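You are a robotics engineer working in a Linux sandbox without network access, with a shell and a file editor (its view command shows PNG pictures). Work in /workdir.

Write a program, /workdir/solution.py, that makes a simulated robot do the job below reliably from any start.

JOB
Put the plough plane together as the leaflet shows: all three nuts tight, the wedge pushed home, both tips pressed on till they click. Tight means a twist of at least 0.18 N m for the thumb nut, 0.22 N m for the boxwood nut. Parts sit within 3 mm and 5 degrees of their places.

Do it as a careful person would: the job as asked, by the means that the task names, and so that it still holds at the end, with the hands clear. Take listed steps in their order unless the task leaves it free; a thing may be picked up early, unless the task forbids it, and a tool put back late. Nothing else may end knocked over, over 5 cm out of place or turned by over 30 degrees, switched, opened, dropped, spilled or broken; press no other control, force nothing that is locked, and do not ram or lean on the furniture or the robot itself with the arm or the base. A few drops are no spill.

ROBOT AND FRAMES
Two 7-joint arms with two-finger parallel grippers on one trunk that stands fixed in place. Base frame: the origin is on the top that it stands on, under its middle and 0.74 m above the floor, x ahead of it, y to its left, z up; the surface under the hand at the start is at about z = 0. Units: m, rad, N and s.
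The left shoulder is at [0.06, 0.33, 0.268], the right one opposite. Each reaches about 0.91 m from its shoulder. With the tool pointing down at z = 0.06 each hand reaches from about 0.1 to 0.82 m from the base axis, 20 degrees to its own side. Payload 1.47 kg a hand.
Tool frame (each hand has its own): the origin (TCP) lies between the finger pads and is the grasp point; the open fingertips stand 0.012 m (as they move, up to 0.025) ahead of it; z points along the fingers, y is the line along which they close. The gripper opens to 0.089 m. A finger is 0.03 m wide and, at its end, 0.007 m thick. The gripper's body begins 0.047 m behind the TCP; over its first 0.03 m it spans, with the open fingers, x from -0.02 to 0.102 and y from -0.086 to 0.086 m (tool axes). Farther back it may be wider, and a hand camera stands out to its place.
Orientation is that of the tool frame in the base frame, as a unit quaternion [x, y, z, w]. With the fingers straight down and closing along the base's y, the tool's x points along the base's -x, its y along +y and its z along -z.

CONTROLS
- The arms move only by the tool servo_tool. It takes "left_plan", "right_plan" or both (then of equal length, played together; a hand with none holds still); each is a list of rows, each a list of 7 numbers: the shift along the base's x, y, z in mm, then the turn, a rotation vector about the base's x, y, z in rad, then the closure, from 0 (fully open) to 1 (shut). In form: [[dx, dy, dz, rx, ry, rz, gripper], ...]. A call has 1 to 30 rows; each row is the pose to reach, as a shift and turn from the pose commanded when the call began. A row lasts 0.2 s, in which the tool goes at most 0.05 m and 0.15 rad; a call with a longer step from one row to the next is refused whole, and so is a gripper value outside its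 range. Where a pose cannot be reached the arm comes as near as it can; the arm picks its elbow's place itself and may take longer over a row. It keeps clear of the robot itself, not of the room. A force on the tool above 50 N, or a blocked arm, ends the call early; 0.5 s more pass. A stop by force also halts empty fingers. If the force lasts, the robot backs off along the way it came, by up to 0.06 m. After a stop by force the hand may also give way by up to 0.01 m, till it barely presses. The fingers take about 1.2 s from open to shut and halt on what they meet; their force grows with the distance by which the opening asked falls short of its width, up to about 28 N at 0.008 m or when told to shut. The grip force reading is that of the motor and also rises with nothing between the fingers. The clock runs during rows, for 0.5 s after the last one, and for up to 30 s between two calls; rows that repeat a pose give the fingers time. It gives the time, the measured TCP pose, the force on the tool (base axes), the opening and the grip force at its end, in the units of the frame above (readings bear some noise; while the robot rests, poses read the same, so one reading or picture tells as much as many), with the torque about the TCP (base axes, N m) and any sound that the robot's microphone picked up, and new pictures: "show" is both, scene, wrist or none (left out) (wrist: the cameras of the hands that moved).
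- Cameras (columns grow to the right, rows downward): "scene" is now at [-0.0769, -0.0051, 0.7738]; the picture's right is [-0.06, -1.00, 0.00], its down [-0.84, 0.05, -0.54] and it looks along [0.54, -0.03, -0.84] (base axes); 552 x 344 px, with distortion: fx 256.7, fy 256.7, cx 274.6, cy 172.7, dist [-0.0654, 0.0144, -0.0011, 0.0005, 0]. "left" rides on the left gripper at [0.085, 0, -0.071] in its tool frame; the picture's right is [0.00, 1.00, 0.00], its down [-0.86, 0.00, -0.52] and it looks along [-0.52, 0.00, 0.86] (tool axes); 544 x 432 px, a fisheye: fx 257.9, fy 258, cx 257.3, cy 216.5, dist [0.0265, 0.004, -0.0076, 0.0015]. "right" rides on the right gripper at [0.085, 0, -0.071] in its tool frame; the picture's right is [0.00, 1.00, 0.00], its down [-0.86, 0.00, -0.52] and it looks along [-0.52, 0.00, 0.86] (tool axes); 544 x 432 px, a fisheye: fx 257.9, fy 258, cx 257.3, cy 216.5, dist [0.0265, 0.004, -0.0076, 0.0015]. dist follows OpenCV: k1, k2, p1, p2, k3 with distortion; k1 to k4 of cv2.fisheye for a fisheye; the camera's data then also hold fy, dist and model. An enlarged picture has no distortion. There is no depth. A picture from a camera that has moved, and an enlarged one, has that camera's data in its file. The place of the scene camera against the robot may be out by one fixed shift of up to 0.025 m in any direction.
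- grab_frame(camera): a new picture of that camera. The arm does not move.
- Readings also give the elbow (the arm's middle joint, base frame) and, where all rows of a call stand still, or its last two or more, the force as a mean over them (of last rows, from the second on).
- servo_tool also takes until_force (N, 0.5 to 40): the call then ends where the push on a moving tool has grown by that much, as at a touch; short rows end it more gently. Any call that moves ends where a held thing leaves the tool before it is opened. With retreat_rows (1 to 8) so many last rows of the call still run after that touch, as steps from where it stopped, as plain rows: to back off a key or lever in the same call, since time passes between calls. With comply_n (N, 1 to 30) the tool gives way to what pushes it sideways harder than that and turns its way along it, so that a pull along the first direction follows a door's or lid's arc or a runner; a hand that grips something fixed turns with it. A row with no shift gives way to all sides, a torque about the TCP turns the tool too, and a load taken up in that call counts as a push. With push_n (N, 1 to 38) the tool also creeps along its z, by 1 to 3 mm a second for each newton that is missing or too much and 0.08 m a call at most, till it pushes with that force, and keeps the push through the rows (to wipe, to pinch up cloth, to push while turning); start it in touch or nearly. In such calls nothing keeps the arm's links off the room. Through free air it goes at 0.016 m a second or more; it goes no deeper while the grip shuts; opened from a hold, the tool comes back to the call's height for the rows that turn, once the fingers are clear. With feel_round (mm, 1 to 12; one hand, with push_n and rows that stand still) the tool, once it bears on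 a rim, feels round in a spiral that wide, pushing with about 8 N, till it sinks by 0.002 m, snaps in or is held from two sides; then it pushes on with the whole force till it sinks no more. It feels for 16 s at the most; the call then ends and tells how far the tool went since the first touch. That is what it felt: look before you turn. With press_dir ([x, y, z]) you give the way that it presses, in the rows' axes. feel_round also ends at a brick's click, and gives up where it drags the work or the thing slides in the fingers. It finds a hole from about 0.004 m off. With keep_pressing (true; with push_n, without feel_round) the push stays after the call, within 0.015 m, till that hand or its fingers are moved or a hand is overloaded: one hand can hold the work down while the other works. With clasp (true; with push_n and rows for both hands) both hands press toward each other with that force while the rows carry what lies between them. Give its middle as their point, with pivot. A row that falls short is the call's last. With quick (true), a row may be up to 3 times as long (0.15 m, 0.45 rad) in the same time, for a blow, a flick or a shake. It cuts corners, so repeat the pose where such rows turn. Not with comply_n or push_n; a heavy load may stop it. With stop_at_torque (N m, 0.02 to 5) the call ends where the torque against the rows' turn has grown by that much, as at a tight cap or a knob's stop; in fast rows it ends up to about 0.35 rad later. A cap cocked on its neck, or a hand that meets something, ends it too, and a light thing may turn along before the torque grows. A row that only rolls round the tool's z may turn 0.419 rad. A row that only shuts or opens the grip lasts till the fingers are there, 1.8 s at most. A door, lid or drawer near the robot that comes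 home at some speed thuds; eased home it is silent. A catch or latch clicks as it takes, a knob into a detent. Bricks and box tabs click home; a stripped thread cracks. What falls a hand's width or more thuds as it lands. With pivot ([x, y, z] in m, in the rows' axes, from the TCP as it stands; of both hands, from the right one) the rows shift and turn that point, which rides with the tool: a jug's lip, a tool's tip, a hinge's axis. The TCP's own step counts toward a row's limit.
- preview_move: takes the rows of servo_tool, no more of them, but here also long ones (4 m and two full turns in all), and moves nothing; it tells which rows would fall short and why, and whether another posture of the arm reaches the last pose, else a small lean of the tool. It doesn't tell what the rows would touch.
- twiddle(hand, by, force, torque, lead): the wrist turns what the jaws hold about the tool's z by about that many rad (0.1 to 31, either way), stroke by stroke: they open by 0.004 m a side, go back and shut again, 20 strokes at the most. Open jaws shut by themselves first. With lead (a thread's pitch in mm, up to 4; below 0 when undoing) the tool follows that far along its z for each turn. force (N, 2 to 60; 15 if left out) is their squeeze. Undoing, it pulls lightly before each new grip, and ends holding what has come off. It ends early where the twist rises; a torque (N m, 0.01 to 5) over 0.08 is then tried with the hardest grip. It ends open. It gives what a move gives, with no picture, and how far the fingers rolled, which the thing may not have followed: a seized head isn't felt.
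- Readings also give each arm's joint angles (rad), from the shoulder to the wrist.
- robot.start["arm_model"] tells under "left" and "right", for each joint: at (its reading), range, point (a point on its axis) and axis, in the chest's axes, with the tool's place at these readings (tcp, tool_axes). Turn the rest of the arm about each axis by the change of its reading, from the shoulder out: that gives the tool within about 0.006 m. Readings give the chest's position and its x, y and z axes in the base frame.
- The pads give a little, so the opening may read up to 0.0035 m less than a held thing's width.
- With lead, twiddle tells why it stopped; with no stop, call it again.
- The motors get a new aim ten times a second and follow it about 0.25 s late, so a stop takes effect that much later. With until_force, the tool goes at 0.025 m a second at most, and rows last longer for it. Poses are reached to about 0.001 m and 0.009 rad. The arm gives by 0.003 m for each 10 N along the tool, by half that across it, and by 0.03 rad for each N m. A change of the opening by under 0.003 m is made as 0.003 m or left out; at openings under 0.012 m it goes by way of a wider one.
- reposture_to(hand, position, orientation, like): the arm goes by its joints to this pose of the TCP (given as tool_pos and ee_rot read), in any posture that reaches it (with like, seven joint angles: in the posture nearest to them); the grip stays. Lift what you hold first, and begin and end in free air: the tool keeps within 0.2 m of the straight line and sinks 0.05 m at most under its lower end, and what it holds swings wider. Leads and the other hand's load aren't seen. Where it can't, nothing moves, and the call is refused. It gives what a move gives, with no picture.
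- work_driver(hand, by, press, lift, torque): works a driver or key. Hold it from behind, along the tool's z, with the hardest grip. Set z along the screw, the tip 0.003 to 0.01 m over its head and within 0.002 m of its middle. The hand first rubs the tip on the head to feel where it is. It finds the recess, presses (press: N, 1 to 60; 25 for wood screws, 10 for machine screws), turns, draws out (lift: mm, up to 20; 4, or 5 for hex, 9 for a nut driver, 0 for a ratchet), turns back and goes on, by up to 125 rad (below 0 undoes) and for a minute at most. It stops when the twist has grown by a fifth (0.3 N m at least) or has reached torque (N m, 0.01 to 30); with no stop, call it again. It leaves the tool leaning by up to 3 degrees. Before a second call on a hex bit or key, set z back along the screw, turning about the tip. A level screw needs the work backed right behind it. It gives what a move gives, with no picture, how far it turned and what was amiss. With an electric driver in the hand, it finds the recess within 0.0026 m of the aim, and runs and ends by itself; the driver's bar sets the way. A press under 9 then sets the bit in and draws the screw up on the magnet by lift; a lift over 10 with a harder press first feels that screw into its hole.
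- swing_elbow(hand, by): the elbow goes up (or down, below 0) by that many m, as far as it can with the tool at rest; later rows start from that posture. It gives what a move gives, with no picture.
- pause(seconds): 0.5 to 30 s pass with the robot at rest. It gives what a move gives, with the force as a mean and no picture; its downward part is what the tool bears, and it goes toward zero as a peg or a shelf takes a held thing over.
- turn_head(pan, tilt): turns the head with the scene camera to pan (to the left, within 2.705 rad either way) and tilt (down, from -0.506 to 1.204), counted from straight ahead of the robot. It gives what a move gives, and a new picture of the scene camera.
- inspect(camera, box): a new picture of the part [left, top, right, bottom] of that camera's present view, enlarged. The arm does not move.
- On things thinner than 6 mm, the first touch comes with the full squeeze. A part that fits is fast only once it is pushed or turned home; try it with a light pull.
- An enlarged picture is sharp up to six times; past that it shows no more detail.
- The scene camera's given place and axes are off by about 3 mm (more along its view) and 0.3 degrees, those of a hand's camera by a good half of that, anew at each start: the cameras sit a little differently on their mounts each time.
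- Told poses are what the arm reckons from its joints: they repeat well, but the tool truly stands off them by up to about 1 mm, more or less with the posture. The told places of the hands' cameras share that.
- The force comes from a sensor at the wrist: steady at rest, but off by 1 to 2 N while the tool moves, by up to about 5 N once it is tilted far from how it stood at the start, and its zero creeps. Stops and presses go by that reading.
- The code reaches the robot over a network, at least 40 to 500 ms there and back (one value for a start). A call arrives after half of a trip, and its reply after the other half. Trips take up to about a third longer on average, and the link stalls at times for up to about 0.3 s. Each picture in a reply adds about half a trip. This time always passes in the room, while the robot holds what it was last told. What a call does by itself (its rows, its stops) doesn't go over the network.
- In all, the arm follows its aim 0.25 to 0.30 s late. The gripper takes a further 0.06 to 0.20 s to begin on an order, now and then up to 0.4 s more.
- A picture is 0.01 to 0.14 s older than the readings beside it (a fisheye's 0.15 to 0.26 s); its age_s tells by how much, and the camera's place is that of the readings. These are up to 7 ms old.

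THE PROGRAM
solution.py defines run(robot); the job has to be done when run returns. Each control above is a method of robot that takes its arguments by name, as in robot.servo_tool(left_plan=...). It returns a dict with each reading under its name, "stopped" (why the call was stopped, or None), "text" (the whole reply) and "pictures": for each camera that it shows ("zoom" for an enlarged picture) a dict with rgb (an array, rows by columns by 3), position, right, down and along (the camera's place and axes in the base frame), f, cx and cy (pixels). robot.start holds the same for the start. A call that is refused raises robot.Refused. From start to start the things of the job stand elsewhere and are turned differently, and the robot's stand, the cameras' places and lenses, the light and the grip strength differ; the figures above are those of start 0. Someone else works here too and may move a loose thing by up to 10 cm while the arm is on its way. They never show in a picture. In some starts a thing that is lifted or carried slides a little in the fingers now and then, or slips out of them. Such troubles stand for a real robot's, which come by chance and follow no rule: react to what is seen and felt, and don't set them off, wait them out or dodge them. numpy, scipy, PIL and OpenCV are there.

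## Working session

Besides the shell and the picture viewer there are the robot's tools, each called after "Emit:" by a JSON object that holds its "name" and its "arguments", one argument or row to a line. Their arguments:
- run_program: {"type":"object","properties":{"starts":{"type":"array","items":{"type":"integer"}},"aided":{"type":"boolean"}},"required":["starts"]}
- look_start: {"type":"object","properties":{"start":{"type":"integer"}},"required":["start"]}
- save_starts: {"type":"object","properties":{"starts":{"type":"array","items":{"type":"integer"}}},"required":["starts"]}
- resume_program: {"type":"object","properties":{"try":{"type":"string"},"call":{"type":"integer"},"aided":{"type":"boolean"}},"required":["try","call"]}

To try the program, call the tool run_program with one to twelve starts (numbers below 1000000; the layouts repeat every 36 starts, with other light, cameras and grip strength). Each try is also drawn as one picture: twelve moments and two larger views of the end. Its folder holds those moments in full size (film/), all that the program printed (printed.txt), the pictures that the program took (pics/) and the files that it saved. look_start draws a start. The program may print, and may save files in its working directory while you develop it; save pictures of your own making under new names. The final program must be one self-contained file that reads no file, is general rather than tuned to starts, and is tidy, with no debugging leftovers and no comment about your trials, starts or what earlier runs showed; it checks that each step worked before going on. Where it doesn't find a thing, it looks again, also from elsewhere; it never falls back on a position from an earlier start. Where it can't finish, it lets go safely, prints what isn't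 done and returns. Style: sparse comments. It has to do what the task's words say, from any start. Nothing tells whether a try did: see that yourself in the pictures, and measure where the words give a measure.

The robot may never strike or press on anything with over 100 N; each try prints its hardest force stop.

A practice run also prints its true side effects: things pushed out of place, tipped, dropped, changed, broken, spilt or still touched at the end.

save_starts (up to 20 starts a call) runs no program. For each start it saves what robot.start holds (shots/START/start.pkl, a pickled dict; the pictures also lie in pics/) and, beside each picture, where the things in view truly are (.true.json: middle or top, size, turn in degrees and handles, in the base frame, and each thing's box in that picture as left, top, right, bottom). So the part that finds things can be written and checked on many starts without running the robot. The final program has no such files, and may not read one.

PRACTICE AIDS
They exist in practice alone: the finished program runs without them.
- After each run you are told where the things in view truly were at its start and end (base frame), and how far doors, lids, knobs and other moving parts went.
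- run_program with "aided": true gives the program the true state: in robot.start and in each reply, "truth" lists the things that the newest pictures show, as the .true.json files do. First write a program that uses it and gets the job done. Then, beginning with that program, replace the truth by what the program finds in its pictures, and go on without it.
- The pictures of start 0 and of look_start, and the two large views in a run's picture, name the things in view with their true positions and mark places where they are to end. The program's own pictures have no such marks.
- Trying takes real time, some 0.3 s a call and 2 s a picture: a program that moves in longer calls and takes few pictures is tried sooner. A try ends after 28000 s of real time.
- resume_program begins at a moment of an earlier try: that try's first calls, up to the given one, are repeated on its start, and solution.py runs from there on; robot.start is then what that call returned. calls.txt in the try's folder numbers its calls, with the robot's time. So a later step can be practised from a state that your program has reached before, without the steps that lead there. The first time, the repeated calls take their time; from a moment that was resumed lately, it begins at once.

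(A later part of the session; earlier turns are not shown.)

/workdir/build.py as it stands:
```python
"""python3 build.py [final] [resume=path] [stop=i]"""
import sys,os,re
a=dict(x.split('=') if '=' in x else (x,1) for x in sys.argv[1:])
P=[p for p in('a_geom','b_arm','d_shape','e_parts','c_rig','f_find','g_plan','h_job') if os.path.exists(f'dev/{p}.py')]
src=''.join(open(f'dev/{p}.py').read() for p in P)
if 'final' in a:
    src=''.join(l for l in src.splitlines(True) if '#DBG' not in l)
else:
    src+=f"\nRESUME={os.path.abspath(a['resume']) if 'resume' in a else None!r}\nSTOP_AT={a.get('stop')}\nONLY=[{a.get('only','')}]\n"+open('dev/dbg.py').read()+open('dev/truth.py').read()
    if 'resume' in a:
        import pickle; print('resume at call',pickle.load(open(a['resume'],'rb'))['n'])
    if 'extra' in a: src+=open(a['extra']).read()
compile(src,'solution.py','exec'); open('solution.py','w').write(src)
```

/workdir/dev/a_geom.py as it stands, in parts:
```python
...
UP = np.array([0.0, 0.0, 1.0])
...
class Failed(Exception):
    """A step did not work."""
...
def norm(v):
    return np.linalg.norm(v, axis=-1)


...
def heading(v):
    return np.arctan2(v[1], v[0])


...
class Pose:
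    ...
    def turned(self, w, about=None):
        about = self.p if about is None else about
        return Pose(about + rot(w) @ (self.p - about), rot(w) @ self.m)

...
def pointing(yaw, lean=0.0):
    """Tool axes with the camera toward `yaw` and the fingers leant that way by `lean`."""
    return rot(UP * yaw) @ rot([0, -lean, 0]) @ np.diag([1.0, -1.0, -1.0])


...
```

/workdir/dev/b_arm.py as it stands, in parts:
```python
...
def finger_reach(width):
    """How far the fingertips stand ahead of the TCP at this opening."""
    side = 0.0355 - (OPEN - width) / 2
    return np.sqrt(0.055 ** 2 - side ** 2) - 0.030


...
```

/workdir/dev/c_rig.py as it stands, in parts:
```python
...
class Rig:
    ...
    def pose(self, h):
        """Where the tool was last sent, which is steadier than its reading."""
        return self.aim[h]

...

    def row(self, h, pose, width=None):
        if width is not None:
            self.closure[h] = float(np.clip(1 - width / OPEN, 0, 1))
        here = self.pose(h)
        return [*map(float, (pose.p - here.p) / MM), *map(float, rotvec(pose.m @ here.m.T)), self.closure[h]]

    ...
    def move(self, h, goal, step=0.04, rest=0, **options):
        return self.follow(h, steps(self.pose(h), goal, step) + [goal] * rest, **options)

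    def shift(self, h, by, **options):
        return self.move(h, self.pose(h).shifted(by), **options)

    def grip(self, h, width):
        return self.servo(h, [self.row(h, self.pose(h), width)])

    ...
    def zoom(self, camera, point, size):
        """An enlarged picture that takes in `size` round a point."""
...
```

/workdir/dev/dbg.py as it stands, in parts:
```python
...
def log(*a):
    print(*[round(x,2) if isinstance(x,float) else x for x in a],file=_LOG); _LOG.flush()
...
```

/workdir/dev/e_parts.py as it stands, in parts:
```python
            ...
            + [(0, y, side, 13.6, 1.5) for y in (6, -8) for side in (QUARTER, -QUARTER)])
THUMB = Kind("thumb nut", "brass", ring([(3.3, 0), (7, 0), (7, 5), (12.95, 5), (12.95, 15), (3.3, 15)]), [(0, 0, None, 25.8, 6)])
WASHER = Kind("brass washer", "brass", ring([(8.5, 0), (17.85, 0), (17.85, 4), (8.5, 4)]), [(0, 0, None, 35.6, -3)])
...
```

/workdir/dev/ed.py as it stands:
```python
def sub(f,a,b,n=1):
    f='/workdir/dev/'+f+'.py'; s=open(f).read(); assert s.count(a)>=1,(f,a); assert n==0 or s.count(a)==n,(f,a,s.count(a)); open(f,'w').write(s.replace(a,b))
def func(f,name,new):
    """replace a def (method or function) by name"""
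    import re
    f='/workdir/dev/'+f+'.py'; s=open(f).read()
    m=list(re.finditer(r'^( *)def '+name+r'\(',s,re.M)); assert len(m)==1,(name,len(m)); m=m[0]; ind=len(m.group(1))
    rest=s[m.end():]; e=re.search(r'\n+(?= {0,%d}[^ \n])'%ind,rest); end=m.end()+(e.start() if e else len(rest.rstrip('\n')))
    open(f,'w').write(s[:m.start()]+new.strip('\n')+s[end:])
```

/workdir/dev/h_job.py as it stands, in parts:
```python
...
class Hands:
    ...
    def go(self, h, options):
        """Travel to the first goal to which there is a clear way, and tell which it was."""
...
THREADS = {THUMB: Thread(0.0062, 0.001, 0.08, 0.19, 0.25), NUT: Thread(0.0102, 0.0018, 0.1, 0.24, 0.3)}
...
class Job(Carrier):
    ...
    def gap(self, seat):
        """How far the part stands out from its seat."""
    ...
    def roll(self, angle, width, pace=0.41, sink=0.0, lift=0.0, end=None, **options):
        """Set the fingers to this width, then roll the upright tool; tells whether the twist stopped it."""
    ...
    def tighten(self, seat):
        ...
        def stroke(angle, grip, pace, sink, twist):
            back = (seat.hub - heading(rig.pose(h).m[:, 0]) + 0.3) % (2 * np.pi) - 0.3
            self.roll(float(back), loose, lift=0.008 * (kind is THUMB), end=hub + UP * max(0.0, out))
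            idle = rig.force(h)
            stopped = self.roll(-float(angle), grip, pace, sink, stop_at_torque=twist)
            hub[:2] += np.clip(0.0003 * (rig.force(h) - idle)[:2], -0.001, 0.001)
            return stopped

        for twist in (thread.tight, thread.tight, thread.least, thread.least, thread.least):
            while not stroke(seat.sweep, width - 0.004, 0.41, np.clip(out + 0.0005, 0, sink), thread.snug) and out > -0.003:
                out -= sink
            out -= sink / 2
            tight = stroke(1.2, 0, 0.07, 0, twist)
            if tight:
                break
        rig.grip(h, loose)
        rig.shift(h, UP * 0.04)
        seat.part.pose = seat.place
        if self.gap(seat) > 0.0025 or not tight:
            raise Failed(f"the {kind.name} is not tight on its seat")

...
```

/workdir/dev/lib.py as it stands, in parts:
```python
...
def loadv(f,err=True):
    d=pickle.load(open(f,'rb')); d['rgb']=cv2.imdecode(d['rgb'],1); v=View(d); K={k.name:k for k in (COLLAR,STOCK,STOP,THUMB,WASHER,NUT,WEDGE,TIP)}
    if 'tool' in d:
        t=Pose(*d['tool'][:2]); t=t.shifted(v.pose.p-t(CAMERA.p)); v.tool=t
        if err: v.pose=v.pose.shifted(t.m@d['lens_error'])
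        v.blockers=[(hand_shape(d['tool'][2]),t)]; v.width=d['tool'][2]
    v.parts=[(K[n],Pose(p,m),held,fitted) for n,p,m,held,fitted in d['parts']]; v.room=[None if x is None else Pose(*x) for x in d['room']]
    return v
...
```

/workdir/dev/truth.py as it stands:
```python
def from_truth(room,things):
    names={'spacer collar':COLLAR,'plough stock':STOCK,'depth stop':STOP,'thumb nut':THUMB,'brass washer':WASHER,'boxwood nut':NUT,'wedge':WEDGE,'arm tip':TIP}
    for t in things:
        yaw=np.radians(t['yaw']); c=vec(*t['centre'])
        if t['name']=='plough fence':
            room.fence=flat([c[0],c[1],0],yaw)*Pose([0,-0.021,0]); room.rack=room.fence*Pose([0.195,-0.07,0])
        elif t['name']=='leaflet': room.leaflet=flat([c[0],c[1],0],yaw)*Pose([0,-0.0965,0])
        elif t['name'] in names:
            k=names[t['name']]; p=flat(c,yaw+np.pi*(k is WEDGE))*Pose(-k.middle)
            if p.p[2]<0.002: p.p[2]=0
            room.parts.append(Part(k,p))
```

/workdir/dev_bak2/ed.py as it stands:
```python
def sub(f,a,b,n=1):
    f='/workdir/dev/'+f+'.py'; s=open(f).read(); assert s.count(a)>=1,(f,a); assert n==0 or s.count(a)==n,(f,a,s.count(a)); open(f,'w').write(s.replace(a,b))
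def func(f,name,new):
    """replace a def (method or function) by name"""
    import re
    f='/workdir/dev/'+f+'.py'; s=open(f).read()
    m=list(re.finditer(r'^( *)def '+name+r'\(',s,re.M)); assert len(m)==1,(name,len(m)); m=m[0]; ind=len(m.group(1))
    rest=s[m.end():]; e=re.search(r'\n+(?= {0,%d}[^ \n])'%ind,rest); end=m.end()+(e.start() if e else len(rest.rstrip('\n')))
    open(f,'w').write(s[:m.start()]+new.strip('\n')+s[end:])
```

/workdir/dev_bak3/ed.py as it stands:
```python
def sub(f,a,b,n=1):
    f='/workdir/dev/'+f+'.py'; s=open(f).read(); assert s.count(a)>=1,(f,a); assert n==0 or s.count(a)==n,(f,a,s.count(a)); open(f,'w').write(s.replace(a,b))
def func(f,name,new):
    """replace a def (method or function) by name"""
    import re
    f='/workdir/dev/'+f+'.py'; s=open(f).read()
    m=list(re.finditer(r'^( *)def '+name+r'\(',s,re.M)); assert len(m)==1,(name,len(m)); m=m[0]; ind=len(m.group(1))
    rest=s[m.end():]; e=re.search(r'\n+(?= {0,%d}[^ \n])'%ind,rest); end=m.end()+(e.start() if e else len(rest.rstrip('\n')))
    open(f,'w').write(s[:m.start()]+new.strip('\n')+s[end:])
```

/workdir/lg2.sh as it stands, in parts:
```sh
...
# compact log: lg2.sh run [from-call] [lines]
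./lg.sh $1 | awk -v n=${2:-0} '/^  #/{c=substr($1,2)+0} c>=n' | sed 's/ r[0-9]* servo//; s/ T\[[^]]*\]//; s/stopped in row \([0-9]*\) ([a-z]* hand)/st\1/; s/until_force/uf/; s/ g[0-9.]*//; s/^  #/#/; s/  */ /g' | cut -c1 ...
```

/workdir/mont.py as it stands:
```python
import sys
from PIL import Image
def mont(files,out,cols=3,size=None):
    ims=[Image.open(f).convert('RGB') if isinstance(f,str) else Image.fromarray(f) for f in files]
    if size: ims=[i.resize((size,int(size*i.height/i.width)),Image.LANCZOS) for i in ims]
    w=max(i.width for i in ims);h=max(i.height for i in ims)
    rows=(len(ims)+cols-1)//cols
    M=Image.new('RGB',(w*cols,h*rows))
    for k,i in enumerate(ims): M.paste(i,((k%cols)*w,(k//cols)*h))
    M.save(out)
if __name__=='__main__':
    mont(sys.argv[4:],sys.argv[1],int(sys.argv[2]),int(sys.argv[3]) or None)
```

```bash
cd /workdir && grep "^SEE\|twidd" runs/037_start132/log.txt | cut -c1-220
```

```text
SEE start -85.0 -135.0 hand 149.15
SEE slow -97.0 -136.0 hand 57.8
SEE slow -101.0 -135.0 hand 57.49
SEE loose -100.0 -135.0 hand 143.17
SEE medium -101.0 -135.0 hand 57.23
SEE medium -101.0 -135.0 hand 57.49
SEE loose -100.0 -135.0 hand 143.53
SEE fast -101.0 -136.0 hand -22.48
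SEE fast -102.0 -135.0 hand -22.96
SEE loose -100.0 -134.0 hand 143.27
SEE deep medium -103.0 -136.0 hand 57.74
SEE deep medium -107.0 -135.0 hand 58.05
SEE loose -100.0 -135.0 hand 142.29
SEE shallow medium -103.0 -135.0 hand 57.9
SEE shallow medium -103.0 -136.0 hand 57.39
SEE loose -102.0 -134.0 hand 143.38
SEE off 2 medium -103.0 -135.0 hand 57.74
SEE off 2 medium -103.0 -135.0 hand 57.23
SEE loose -102.0 -134.0 hand 143.28
  #80 t384.8 r434 twidd by=2 torque=0.25 force=60 p[0.3755,0.19,0.1131] F[-1.8,0.9,-0.9] T[0.02,0.15,0.0] w0.0384 g0.1 fingers rolled: 2.007 strokes: 2
SEE twiddle60 -103.0 -135.0 hand 35.02
  #84 t399.0 r475 twidd by=2 torque=0.25 force=60 p[0.3753,0.1904,0.1134] F[-1.9,0.5,-0.4] T[0.02,0.13,-0.01] w0.0384 g0.0 fingers rolled: 2.007 strokes: 2
SEE twiddle60 -104.0 -135.0 hand 34.19
SEE loose -103.0 -135.0 hand 143.27
  #92 t417.5 r528 twidd by=2 torque=0.25 p[0.3746,0.19,0.1128] F[-0.8,1.3,0.2] T[-0.01,0.12,0.01] w0.0384 g0.1 fingers rolled: 2.007 strokes: 2
SEE twiddle15 -104.0 -135.0 hand 34.91
  #96 t431.4 r566 twidd by=2 torque=0.25 p[0.3749,0.1901,0.1135] F[-0.2,1.8,-0.5] T[0.03,0.12,0.03] w0.0384 g0.0 fingers rolled: 2.007 strokes: 2
SEE twiddle15 -113.0 -135.0 hand 34.66
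```

```bash
cd /workdir && cat > /tmp/e1.py <<'E'
exec(open('/workdir/dev/ed.py').read())
sub('e_parts','[(0, 0, None, 25.8, 6)]','[(0, 0, None, 25.8, 3)]')
sub('c_rig','''    def row(self, h, pose, width=None):''','''    def twist(self, h):
        return self.state[h + "_ft_torque"][2]

    def row(self, h, pose, width=None):''')
func('h_job','tighten','''    def pull_up(self, twist):
        """Turn the nut slowly in the hardest grip, which slips less the better it is centred; tells whether it took this twist."""
        rig, h = self.rig, self.hand
        force, torque = rig.force(h), rig.twist(h)
        rig.grip(h, 0)
        for _ in range(3):
            rig.shift(h, np.clip(0.0006 * (rig.force(h) - force) * [1, 1, 0], -0.002, 0.002))
            if self.roll(-0.63, 0, 0.07, stop_at_torque=max(0.05, twist - (rig.twist(h) - torque))):
                return True
        return False

    def tighten(self, seat):
        """Run the nut down with quick light strokes, and pull it up."""
        rig, h, kind, thread = self.rig, self.hand, seat.kind, THREADS[seat.kind]
        _, _, width, low = kind.grips[0]
        hub, loose = seat.place.p + UP * (low + finger_reach(width)), width + 0.0065
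        out, sink = (seat.part.pose.p - seat.place.p)[2], thread.pitch * seat.sweep / 2 / np.pi
        if norm(rig.pose(h).p - hub - UP * out) > 0.008:
            above = Pose(hub + UP * (out + 0.035), pointing(seat.hub))
            self.go(h, [(above, [above.turned(-UP * a) for a in np.linspace(0, seat.sweep, 4)])])
            rig.grip(h, loose)
        if rig.pose(h).tilt > 0.012 or norm(rig.pose(h).p - hub - UP * out) > 0.003:
            rig.move(h, Pose(hub + UP * out, pointing(heading(rig.pose(h).m[:, 0]))), 0.01)

        def regrip():
            back = (seat.hub - heading(rig.pose(h).m[:, 0]) + 0.3) % (2 * np.pi) - 0.3
            self.roll(float(back), loose, lift=0.011 * (kind is THUMB), end=hub + UP * max(0.0, out))

        for twist in (thread.tight, thread.tight, thread.least, thread.least, thread.least):
            while True:
                regrip()
                idle = rig.force(h)
                snug = self.roll(-float(seat.sweep), width - 0.004, sink=np.clip(out + 0.0005, 0, sink), stop_at_torque=thread.snug)
                hub[:2] += np.clip(0.0003 * (rig.force(h) - idle)[:2], -0.001, 0.001)
                out -= sink / 2 if snug else sink
                if snug or out < -0.004:
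                    break
            regrip()
            tight = self.pull_up(twist)
            if tight:
                break
        rig.grip(h, loose)
        rig.shift(h, UP * 0.043)
        seat.part.pose = seat.place
        if self.gap(seat) > 0.0025 or not tight:
            raise Failed(f"the {kind.name} is not tight on its seat")
''')
E
python3 /tmp/e1.py && cat > /tmp/x.py <<'E'

_pu=Job.pull_up
def _pull(self,twist):
    rig=self.rig; h=self.hand
    def see(tag):
        a=rig.aim[h]; rig.zoom(h,rig.pose(h)([0,0,.02]),.08); rig.aim[h]=a; log('SEE',tag,[(t['name'][:7],t['yaw']) for t in rig.truth if 'nut' in t['name'] and t['centre'][2]>.05 or 'stock' in t['name']])
    see('before'); r=_pu(self,twist); see('after'); return r
Job.pull_up=_pull
E
python3 build.py resume=runs/031_start132/ck4.pkl stop=8 extra=/tmp/x.py
```

```text
resume at call 74
```

Emit:
{"name": "resume_program", "arguments": {
  "try": "runs/031_start132",
  "call": 74,
  "aided": true
}}

```text
start 132: the program ran to its end; ended at 436 s after 139 calls; force stops 0; side effects: none; picture: runs/038_start132/film.png
truly, at the start (base frame, m): plough stock middle [0.471, 0.409, 0.02], turned 54.0 degrees; wedge middle [0.578, 0.314, 0.006], turned 178.0 degrees; depth stop middle [0.258, 0.247, 0.009], turned -64.0 degrees; spacer collar middle [0.531, 0.162, 0.006], turned -35.0 degrees; brass washer middle [0.191, 0.099, 0.019], turned -135.0 degrees; spacer collar middle [0.526, 0.079, 0.006], turned -61.0 degrees; brass washer middle [0.152, 0.06, 0.019], turned -135.0 degrees; thumb nut middle [0.28, -0.079, 0.008], turned 164.0 degrees; boxwood nut middle [0.034, 0.108, 0.008], turned -121.0 degrees; arm tip middle [0.216, 0.211, 0.009], turned -58.0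 degrees; boxwood nut middle [0.312, 0.048, 0.008], turned 71.0 degrees; arm tip middle [0.289, 0.195, 0.009], turned -164.0 degrees; plough fence middle [0.393, 0.173, 0.061], turned -135.0 degrees; leaflet middle [0.591, -0.052, 0.133], turned -135.0 degrees
truly, at the end (base frame, m): plough stock middle [0.378, 0.187, 0.07], turned -135.0 degrees; wedge middle [0.578, 0.314, 0.006], turned 178.0 degrees; depth stop middle [0.379, 0.186, 0.086], turned -135.0 degrees; brass washer middle [0.42, 0.23, 0.082], turned -149.0 degrees; brass washer middle [0.335, 0.145, 0.082], turned -136.0 degrees; thumb nut middle [0.375, 0.19, 0.09], turned -94.0 degrees; boxwood nut middle [0.034, 0.108, 0.008], turned -121.0 degrees; arm tip middle [0.216, 0.211, 0.009], turned -58.0 degrees; boxwood nut middle [0.42, 0.229, 0.092], turned -134.0 degrees; arm tip middle [0.289, 0.195, 0.009], turned -164.0 degrees
```

```bash
cd /workdir && grep -A45 "^pull" runs/038_start132/log.txt | grep "stop_at\|^pull\|^touch\|FAILED\|^gap\|SEE\|plan=1 " | sed 's/ r[0-9]* servo//; s/; the commanded.*//; s/(right hand): the//' | cut -c1-200 | head -70
```

```text
pull -3.1
  #87 t177.1 right_plan=1 p[0.3748,0.1902,0.1154] F[0.5,0.6,-2.5] T[-0.08,0.11,0.0] w0.0255 g9.5
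  #88 t178.3 right_plan=1 p[0.3748,0.1903,0.1165] F[0.4,0.3,0.2] T[-0.06,0.05,0.0] w0.0315 g0.0
  #90 t185.3 right_plan=12 stop_at_torque=0.08 p[0.3744,0.1899,0.1147] F[0.2,0.1,0.1] T[-0.02,0.07,-0.02] w0.0258 g10.8
  #92 t192.2 right_plan=12 stop_at_torque=0.08 p[0.3753,0.1899,0.1138] F[-0.3,0.6,-0.2] T[-0.07,0.07,0.02] w0.0251 g10.5
  #94 t199.0 right_plan=12 stop_at_torque=0.08 p[0.3745,0.1895,0.1134] F[0.0,-1.0,0.0] T[-0.06,0.06,0.02] w0.0258 g10.2
  #96 t206.3 right_plan=12 stop_at_torque=0.08 p[0.3743,0.1897,0.1121] F[0.4,0.6,0.0] T[-0.03,0.08,-0.01] w0.0255 g8.0
  #98 t212.6 right_plan=12 stop_at_torque=0.08 p[0.375,0.1897,0.1116] F[1.9,0.7,0.0] T[-0.03,0.0,0.0] w0.0255 g10.5 stopped in row 8  torque grew by the amount asked
SEE before [('plough ', -135.0), ('thumb n', 41.0)]
  #101 t216.5 right_plan=1 p[0.3734,0.1901,0.1125] F[0.2,-0.5,0.2] T[-0.05,0.06,0.01] w0.0258 g22.0
  #102 t217.3 right_plan=1 p[0.3734,0.1902,0.1125] F[0.0,-0.5,0.3] T[-0.07,0.03,0.0] w0.0258 g22.1
  #103 t220.2 right_plan=11 stop_at_torque=0.26 p[0.3741,0.1908,0.1125] F[0.9,3.6,0.0] T[-0.06,0.08,0.03] w0.0258 g22.2
  #104 t221.0 right_plan=1 p[0.374,0.1911,0.1124] F[-0.1,-1.1,0.2] T[-0.09,0.04,0.01] w0.0258 g22.0
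  #105 t223.8 right_plan=11 stop_at_torque=0.25 p[0.3747,0.1917,0.1124] F[1.3,0.4,0.2] T[-0.06,0.05,0.01] w0.0258 g22.3
  #106 t224.6 right_plan=1 p[0.3747,0.1917,0.1124] F[0.6,0.3,0.2] T[-0.04,0.04,-0.01] w0.0258 g21.9
  #107 t227.4 right_plan=11 stop_at_torque=0.27 p[0.3752,0.1918,0.1123] F[2.5,-0.9,0.1] T[-0.08,0.0,-0.01] w0.0258 g22.1
SEE after [('plough ', -135.0), ('thumb n', -67.0)]
  #110 t233.5 right_plan=12 stop_at_torque=0.08 p[0.3742,0.19,0.1114] F[0.9,-0.4,-0.1] T[-0.07,0.06,-0.02] w0.0255 g10.4
  #112 t239.9 right_plan=12 stop_at_torque=0.08 p[0.3746,0.1899,0.1116] F[0.1,0.2,0.6] T[-0.07,0.03,0.0] w0.0255 g10.5 stopped in row 8  torque grew by the amount asked
SEE before [('plough ', -135.0), ('thumb n', -64.0)]
  #115 t243.8 right_plan=1 p[0.3742,0.1905,0.1118] F[-1.0,0.0,0.6] T[-0.04,0.06,0.02] w0.0255 g22.0
  #116 t244.6 right_plan=1 p[0.3742,0.1905,0.1118] F[-0.3,0.6,-0.1] T[-0.06,0.06,0.01] w0.0255 g21.9
  #117 t247.4 right_plan=11 stop_at_torque=0.24 p[0.3742,0.1905,0.1116] F[1.0,0.7,0.1] T[-0.07,0.05,0.0] w0.0255 g22.0
  #118 t248.3 right_plan=1 p[0.3742,0.1905,0.1116] F[1.0,0.8,0.1] T[-0.08,0.07,-0.03] w0.0255 g21.7
  #119 t251.1 right_plan=11 stop_at_torque=0.28 p[0.3746,0.1905,0.1115] F[0.9,0.6,-0.1] T[-0.05,0.05,0.0] w0.0255 g22.0
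  #120 t251.9 right_plan=1 p[0.3746,0.1905,0.1115] F[0.9,0.4,0.0] T[-0.03,0.07,-0.02] w0.0255 g21.7
  #121 t254.7 right_plan=11 stop_at_torque=0.27 p[0.3755,0.1904,0.1113] F[2.9,-0.2,0.1] T[-0.09,-0.01,0.07] w0.0255 g21.9
SEE after [('plough ', -135.0), ('thumb n', -171.0)]
  #124 t259.7 right_plan=12 stop_at_torque=0.08 p[0.3756,0.1903,0.1108] F[0.4,0.5,-0.1] T[-0.09,-0.03,-0.12] w0.0255 g9.5 stopped in row 8  torque grew by the amount asked
SEE before [('plough ', -135.0), ('thumb n', 87.0)]
  #127 t263.4 right_plan=1 p[0.3738,0.1899,0.1113] F[0.5,0.0,0.0] T[-0.03,0.05,0.0] w0.0258 g21.5
  #128 t264.2 right_plan=1 p[0.3738,0.1899,0.1113] F[0.6,-0.2,0.1] T[-0.01,0.06,0.0] w0.0258 g22.0
  #129 t267.0 right_plan=11 stop_at_torque=0.19 p[0.3746,0.1904,0.1113] F[0.7,0.6,-0.1] T[-0.04,0.06,0.01] w0.0258 g21.6
  #130 t267.9 right_plan=1 p[0.3746,0.1904,0.1113] F[0.7,0.5,-0.1] T[-0.04,0.05,0.0] w0.0258 g22.0
  #131 t270.7 right_plan=11 stop_at_torque=0.19 p[0.375,0.1905,0.1112] F[2.7,2.5,0.0] T[-0.03,0.06,0.03] w0.0258 g21.5
pull -4.4
  #187 t361.4 right_plan=1 p[0.4206,0.2284,0.1195] F[1.5,1.2,-2.6] T[-0.01,0.11,-0.01] w0.0395 g11.6
  #188 t362.7 right_plan=1 p[0.4202,0.2281,0.1196] F[0.3,0.2,0.0] T[-0.03,0.04,0.0] w0.046 g0.1
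  #190 t371.7 right_plan=14 stop_at_torque=0.1 p[0.4201,0.2292,0.1183] F[0.1,-0.5,0.1] T[-0.04,0.08,0.0] w0.0391 g10.2
  #192 t379.9 right_plan=14 stop_at_torque=0.1 p[0.4202,0.2293,0.117] F[0.0,-0.4,-0.1] T[-0.03,0.07,-0.01] w0.0399 g10.4
  #194 t388.3 right_plan=14 stop_at_torque=0.1 p[0.4203,0.2287,0.1154] F[0.9,0.4,0.2] T[0.0,0.15,-0.01] w0.0395 g10.5
  #196 t396.4 right_plan=14 stop_at_torque=0.1 p[0.4203,0.2287,0.1138] F[0.7,-0.1,0.0] T[-0.02,0.06,-0.01] w0.0391 g10.5
  #198 t404.4 right_plan=14 stop_at_torque=0.1 p[0.4204,0.2291,0.1124] F[0.7,-0.4,-0.1] T[-0.04,0.12,0.04] w0.0399 g10.6
  #200 t413.2 right_plan=14 stop_at_torque=0.1 p[0.4205,0.2285,0.1109] F[1.0,0.0,0.0] T[-0.02,0.1,-0.02] w0.0399 g10.8
  #202 t419.1 right_plan=14 stop_at_torque=0.1 p[0.4208,0.2288,0.1113] F[0.9,0.0,0.2] T[-0.02,0.05,-0.14] w0.0391 g10.4 stopped in row 5  torque grew by the amount asked
SEE before [('plough ', -135.0), ('thumb n', -94.0), ('boxwood', -123.0)]
  #205 t422.2 right_plan=1 p[0.4195,0.229,0.1111] F[0.8,-0.4,0.4] T[-0.02,0.06,-0.04] w0.0395 g21.7
  #206 t423.0 right_plan=1 p[0.4195,0.229,0.1111] F[1.2,-0.4,0.5] T[-0.03,0.1,-0.04] w0.0395 g21.8
  #207 t425.3 right_plan=11 stop_at_torque=0.33999999999999997 p[0.4194,0.2289,0.1111] F[0.3,0.0,0.0] T[-0.07,0.07,-0.13] w0.0395 g21.5 stopped in row 5  torque grew by the amount asked
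SEE after [('plough ', -135.0), ('thumb n', -94.0), ('boxwood', -134.0)]
  #209 t426.6 right_plan=1 p[0.4194,0.2289,0.111] F[0.6,0.0,0.0] T[-0.03,0.08,0.01] w0.0456 g0.0
gap boxwood nut [0.00 0.01 0.41] 0.57 [boxwo truth-seen [ 1.98  0.51 -0.41] tilt 0] 
```

```bash
cd /workdir && grep -A32 "^  #131 " runs/038_start132/log.txt | grep "stop_at\|^pull\|^touch\|FAILED\|^gap\|SEE\|plan=1 " | sed 's/ r[0-9]* servo//; s/; the commanded.*//; s/(right hand): the//' | cut -c1-200 | head -70; ls runs/038_start132/ | grep "^v1[0-3]"; python3 - <<'E'
exec(open('/workdir/dev/lib.py').read())
from PIL import Image
fs=[]
for n in (100,108,114,122):
    v=loadv(f'runs/038_start132/v{n}.pkl'); Image.fromarray(v.rgb).save(f'/tmp/t{n}.png'); fs.append(f'/tmp/t{n}.png')
mont('/tmp/m.png',4,380,fs) if 0 else None
import os; os.system('python3 mont.py /tmp/m.png 4 380 '+' '.join(fs))
E
```

```text
  #131 t270.7 right_plan=11 stop_at_torque=0.19 p[0.375,0.1905,0.1112] F[2.7,2.5,0.0] T[-0.03,0.06,0.03] w0.0258 g21.5
  #132 t271.5 right_plan=1 p[0.3752,0.1908,0.1112] F[-1.1,-0.7,0.7] T[-0.04,0.08,-0.03] w0.0258 g21.9
  #133 t274.3 right_plan=11 stop_at_torque=0.22 p[0.3759,0.1912,0.1111] F[1.5,-0.3,0.2] T[-0.06,0.02,0.11] w0.0258 g21.5
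SEE after [('plough ', -135.0), ('thumb n', -20.0)]
  #136 t279.0 right_plan=12 stop_at_torque=0.08 p[0.3749,0.1901,0.1106] F[0.2,-0.1,0.2] T[-0.04,0.03,-0.06] w0.0255 g10.5 stopped in row 5  torque grew by the amount asked
SEE before [('plough ', -135.0), ('thumb n', -78.0)]
  #139 t282.3 right_plan=1 p[0.3745,0.1901,0.1108] F[0.1,-0.4,0.3] T[-0.07,0.07,-0.03] w0.0255 g21.9
  #140 t283.2 right_plan=1 p[0.3745,0.1901,0.1108] F[0.1,-0.5,0.2] T[-0.08,0.05,-0.03] w0.0255 g21.6
  #141 t287.6 right_plan=11 stop_at_torque=0.22 p[0.3744,0.1903,0.1101] F[0.8,1.3,-0.1] T[-0.04,0.03,0.13] w0.0255 g22.0
  #142 t288.4 right_plan=1 p[0.3744,0.1903,0.1101] F[0.7,1.3,0.0] T[-0.04,0.03,0.08] w0.0255 g22.0
  #143 t289.6 right_plan=11 stop_at_torque=0.11 p[0.3745,0.1903,0.1101] F[-0.1,0.1,-0.1] T[-0.04,0.03,-0.04] w0.0255 g22.0 stopped in row 4  torque grew by the amount asked
SEE after [('plough ', -135.0), ('thumb n', -94.0)]
  #145 t290.7 right_plan=1 p[0.3745,0.1904,0.1102] F[0.3,0.0,-0.2] T[-0.01,0.06,0.0] w0.0323 g0.1
gap thumb nut [-0.16  0.03  0.60] 0.68 [thumb truth-seen [1.07 0.09 0.10] tilt 0] [stock truth-seen [-0.96  0.79  0.85] tilt 0]
  #149 t297.4 right_plan=1 p[0.1912,0.0972,0.0835] F[0.4,0.3,-0.3] T[-0.06,0.06,0.0] w0.0437 g0.1
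  #152 t301.3 right_plan=1 p[0.191,0.0982,0.038] F[0.6,0.1,0.4] T[-0.04,0.06,0.01] w0.0357 g21.6
v100.pkl
v108.pkl
v114.pkl
v122.pkl
v126.pkl
v134.pkl
v138.pkl
```

```bash
cd /workdir && cat > /tmp/e1.py <<'E'
exec(open('/workdir/dev/ed.py').read())
sub('e_parts','[(0, 0, None, 25.8, 3)]','[(0, 0, None, 25.8, 6)]')
sub('h_job','lift=0.011 * (kind is THUMB)','lift=0.008 * (kind is THUMB)')
sub('h_job','rig.shift(h, UP * 0.043)','rig.shift(h, UP * 0.04)')
func('h_job','pull_up','''    def pull_up(self, limit):
        """Turn the nut slowly in the hardest grip, kept centred on it, and tell the greatest twist that it took."""
        rig, h = self.rig, self.hand
        force, idle, greatest = rig.force(h), rig.twist(h), 0.0
        rig.grip(h, 0)
        for _ in range(3):
            rig.shift(h, np.clip(0.0006 * (rig.force(h) - force) * [1, 1, 0], -0.002, 0.002))
            if self.roll(-0.63, 0, 0.07, stop_at_torque=max(0.05, limit - (rig.twist(h) - idle))):
                return limit
            greatest = max(greatest, rig.twist(h) - idle)
        return greatest
''')
sub('h_job','''        for twist in (thread.tight, thread.tight, thread.least, thread.least, thread.least):
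            while True:''','''        slips = 0
        for _ in range(9):
            while True:''')
sub('h_job','''            tight = self.pull_up(twist)
            if tight:
                break
''','''            limit = thread.tight if slips < 2 else thread.least
            twist = self.pull_up(limit)
            slips += twist > thread.snug
            if twist >= limit:
                break
''')
sub('h_job','if self.gap(seat) > 0.0025 or not tight:','if self.gap(seat) > 0.0025 or twist < limit:')
E
python3 /tmp/e1.py; cat dev/mock.py
```

```text
"""Kinematic dry run of the planner on saved layouts: python3 dev/mock.py [-v] [-jN] starts...   (-jN: jitter seed N)"""
PIECES=('a_geom','b_arm','d_shape','e_parts','c_rig','f_find','g_plan','h_job')
exec(open('/workdir/dev/lib.py').read())
exec(open('/workdir/dev/data.py').read())
from tab import things
import traceback
VERB='-v' in sys.argv
JIT=[int(x[2:]) for x in sys.argv if x.startswith('-j')]
class Mock:
    class Refused(Exception): pass
    def __init__(s,n):
        s.start=start(n); s.st={k:v for k,v in s.start.items() if k!='pictures'}; s.t=0; s.n=0; s.worst=(1,None); s.notes=[]
    def set(s,h,q):
        p,m=s.job.rig.arms[h].forward(q); s.st[h+'_joint angles']=np.array(q).ravel(); s.st[h+'_tool_pos']=p[0]; s.st[h+'_ee_rot']=Rotation.from_matrix(m[0]).as_quat()
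    def reply(s,**k): s.n+=1; return {**s.st,'stopped':None,'text':'heard: snap',**k}
    def servo_tool(s,left_plan=None,right_plan=None,**o):
        stopped=None; fr=[f.name for f in traceback.extract_stack()]
        for h,plan in(('left',left_plan),('right',right_plan)):
            if plan is None: continue
            assert 1<=len(plan)<=30
            T=s.job.rig.pose(h); q=np.array(s.st[h+'_joint angles']); last=np.zeros(7); Q=[]
            if 'until_force' in o and fr[-5] in('press','drive_wedge','set_tip','start_nut'): plan=plan[:max(1,len(plan)//3)]; stopped='force'
            for r in plan:
                r=np.array(r); assert norm(r[:3]-last[:3])<=50.01 and norm(rotvec(rot(r[3:6])@rot(last[3:6]).T))<=(0.42 if norm(r[:3]-last[:3])<.5 else 0.1501),(r,last,fr)
                s.t+=max(.2,norm(r[:3]-last[:3])/25 if 'until_force' in o else 0); last=r
                q,miss=s.job.rig.arms[h].solve(q,T.p+r[:3]*MM,(rot(r[3:6])@T.m)[None]); Q.append(q[0])
                if miss[0]>.002 or not ((q>s.job.rig.arms[h].low)&(q<s.job.rig.arms[h].high)).all(): s.notes.append(f'SHORT({fr[-5]})')
            c=s.job.rig.clearance(h,np.array(Q)).min()
            if c<s.worst[0] and s.n>3: s.worst=(round(c,3),s.step,h,fr[-5])
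            s.set(h,q); w=OPEN*(1-r[6])
            f=sys._getframe()
            while f and not isinstance(f.f_locals.get('grasp'),Grasp): f=f.f_back
            if s.job.carried: w=max(w,s.job.grasp.width)
            elif r[6]>.99 and 'take' in fr and fr[-4]=='grip': w=f.f_locals['grasp'].width
            s.st[h+'_force']=[0,0,-5 if 'start_nut' in fr and len(plan)==4 and not o else 0]
            s.t+=.9+abs(w-s.st[h+'_grip_width'])*13; s.st[h+'_grip_width']=w
            if VERB: print('   servo',fr[-6:-3],h,len(plan),s.st[h+'_tool_pos'],q[0],round(c,3))
        return s.reply(stopped=stopped)
    def reposture_to(s,hand,position,orientation,like):
        s.t+=4; s.set(hand,np.array(like)); s.jumps=getattr(s,'jumps',0)+1
        if VERB: print('   reposture',hand,np.array(like))
        return s.reply()
    def twiddle(s,**k): s.t+=12; return s.reply(stopped='rose to the torque')
class V: blockers=[]; pose=Pose([0,0,1])
def zoom(rig,*a): rig.robot.t+=.7; return V()
Rig.zoom=zoom
def fit(views,shape,pose,*a,**k): return pose,1.0
Job.lie_of=lambda s,part,view,pose:(pose,1.0)
def _gap(s,seat): seat.part.pose=seat.place; return -0.002
Job.gap=_gap
Job.sight=lambda s,seat:(seat.place,1.0)
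def why(rig,h,goal,then):
    arm,here,q0=rig.arms[h],rig.pose(h),rig.joints(h)
    print('  here',here.p,q0,'goal',goal.p,'yaw',round(heading(goal.m[:,0]),2),'tilt',round(goal.tilt,2),'now',rig.clearance(h,q0))
    sequel=[x for a,b in zip([goal,*then],then) for x in steps(a,b,0.03)]
    c=lambda q: None if q is None else round(float(rig.clearance(h,q).min()),3)
    for hs in(.05,.14,.22):
        r=rig.climb(h,here,q0)[hs]; f=rig.climb(h,goal,arm.postures([goal])[0][0])[hs]; start,end=r[-1],f[-1]; first=r and rig.trace(h,q0,r); print('  ',hs,start.p,end.p,'rise',r and c(first),'fall',bool(f))
        if first is None or not f: continue
        for sw in(0,.45,-.45,.9):
            q1,ok=arm.postures([end],sw)
            if ok[0]:
                sweep=np.linspace(first[-1],q1[0],60); print('     sw',sw,q1[0],'way',round(rig.way_clearance(h,*arm.forward(sweep)).min(),3),'sweep',c(sweep),'fall',c(rig.trace(h,q1,f[::-1]+[goal]+sequel)))
_go=Job.go
def go(self,h,options):
    if '-w' in sys.argv and options and not any(self.rig.plan(h,*o) for o in options[:8]): why(self.rig,h,*options[0])
    return _go(self,h,options)
Job.go=go
_print=print
for n in [int(x) for x in sys.argv[1:] if x[0]!='-']:
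    m=Mock(n); job=m.job=Job(m); T=things(n if n%36 else 36) ; T=things(n)+([{'name':'arm tip','centre':[.63,.105,.009],'yaw':0}] if n==0 else []); from_truth(job.room,T); t=time.time(); notes=m.notes
    if JIT:
        rng=np.random.default_rng(JIT[0]*100+n)
        for p in job.room.parts:
            if p.kind is WASHER or p.pose.p[2]>0: continue
            for k in range(20):
                x=flat(p.pose.p+level(rng.uniform(0,7))*rng.uniform(.03,.1),p.pose.yaw+rng.uniform(-.7,.7)); c=x(p.kind.corners)
                if job.room.near_things(c,p,False).min()>.008 and job.room.far_things(c).min()>.015 and min(norm(x.p-job.rig.arms[h].shoulder*[1,1,0]) for h in HANDS)>.17 and norm(x.p)<.88: p.pose=x; break
    for h in HANDS: m.set(h,m.st[h+'_joint angles']); job.rig.aim[h]=job.rig.reading(h)
    f0=job.shelve
    job.shelve=lambda kind:(notes.append('F'+kind.name[:2]*(kind.name!=m.step)),f0(kind))
    def print(*a,**k):
        if str(a[0]).startswith('With'): notes.append(f'<{a[0]} {[f.name for f in traceback.extract_tb(sys.exc_info()[2])][1:]}>')
        else: _print(*a,**k)
    try:
        m.step='park'; job.park(opposite(job.free_hand)); job.park(job.free_hand)
        for seat in job.seats:
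            m.step=seat.kind.name
            if VERB: print(seat.kind.name)
            job.fill(seat); notes.append(job.grasp.hand[0]+(f'{job.grasp.stance[1]}' if job.grasp.stance[1] else '')+(f'/{seat.sweep:.1f}' if seat.sweep else '')+' ')
        m.step='end'; job.withdraw(job.seats[0])
    except Failed as e: notes.append(f'FAIL {m.step}: {e}')
    _print(n,f't{m.t:.0f} n{m.n} j{getattr(m,"jumps",0)} cpu{time.time()-t:.0f}',m.worst,''.join(dict.fromkeys(notes) if 'FAIL' in notes[-1] else notes)[:700].replace('np.float64',''),flush=True)
```

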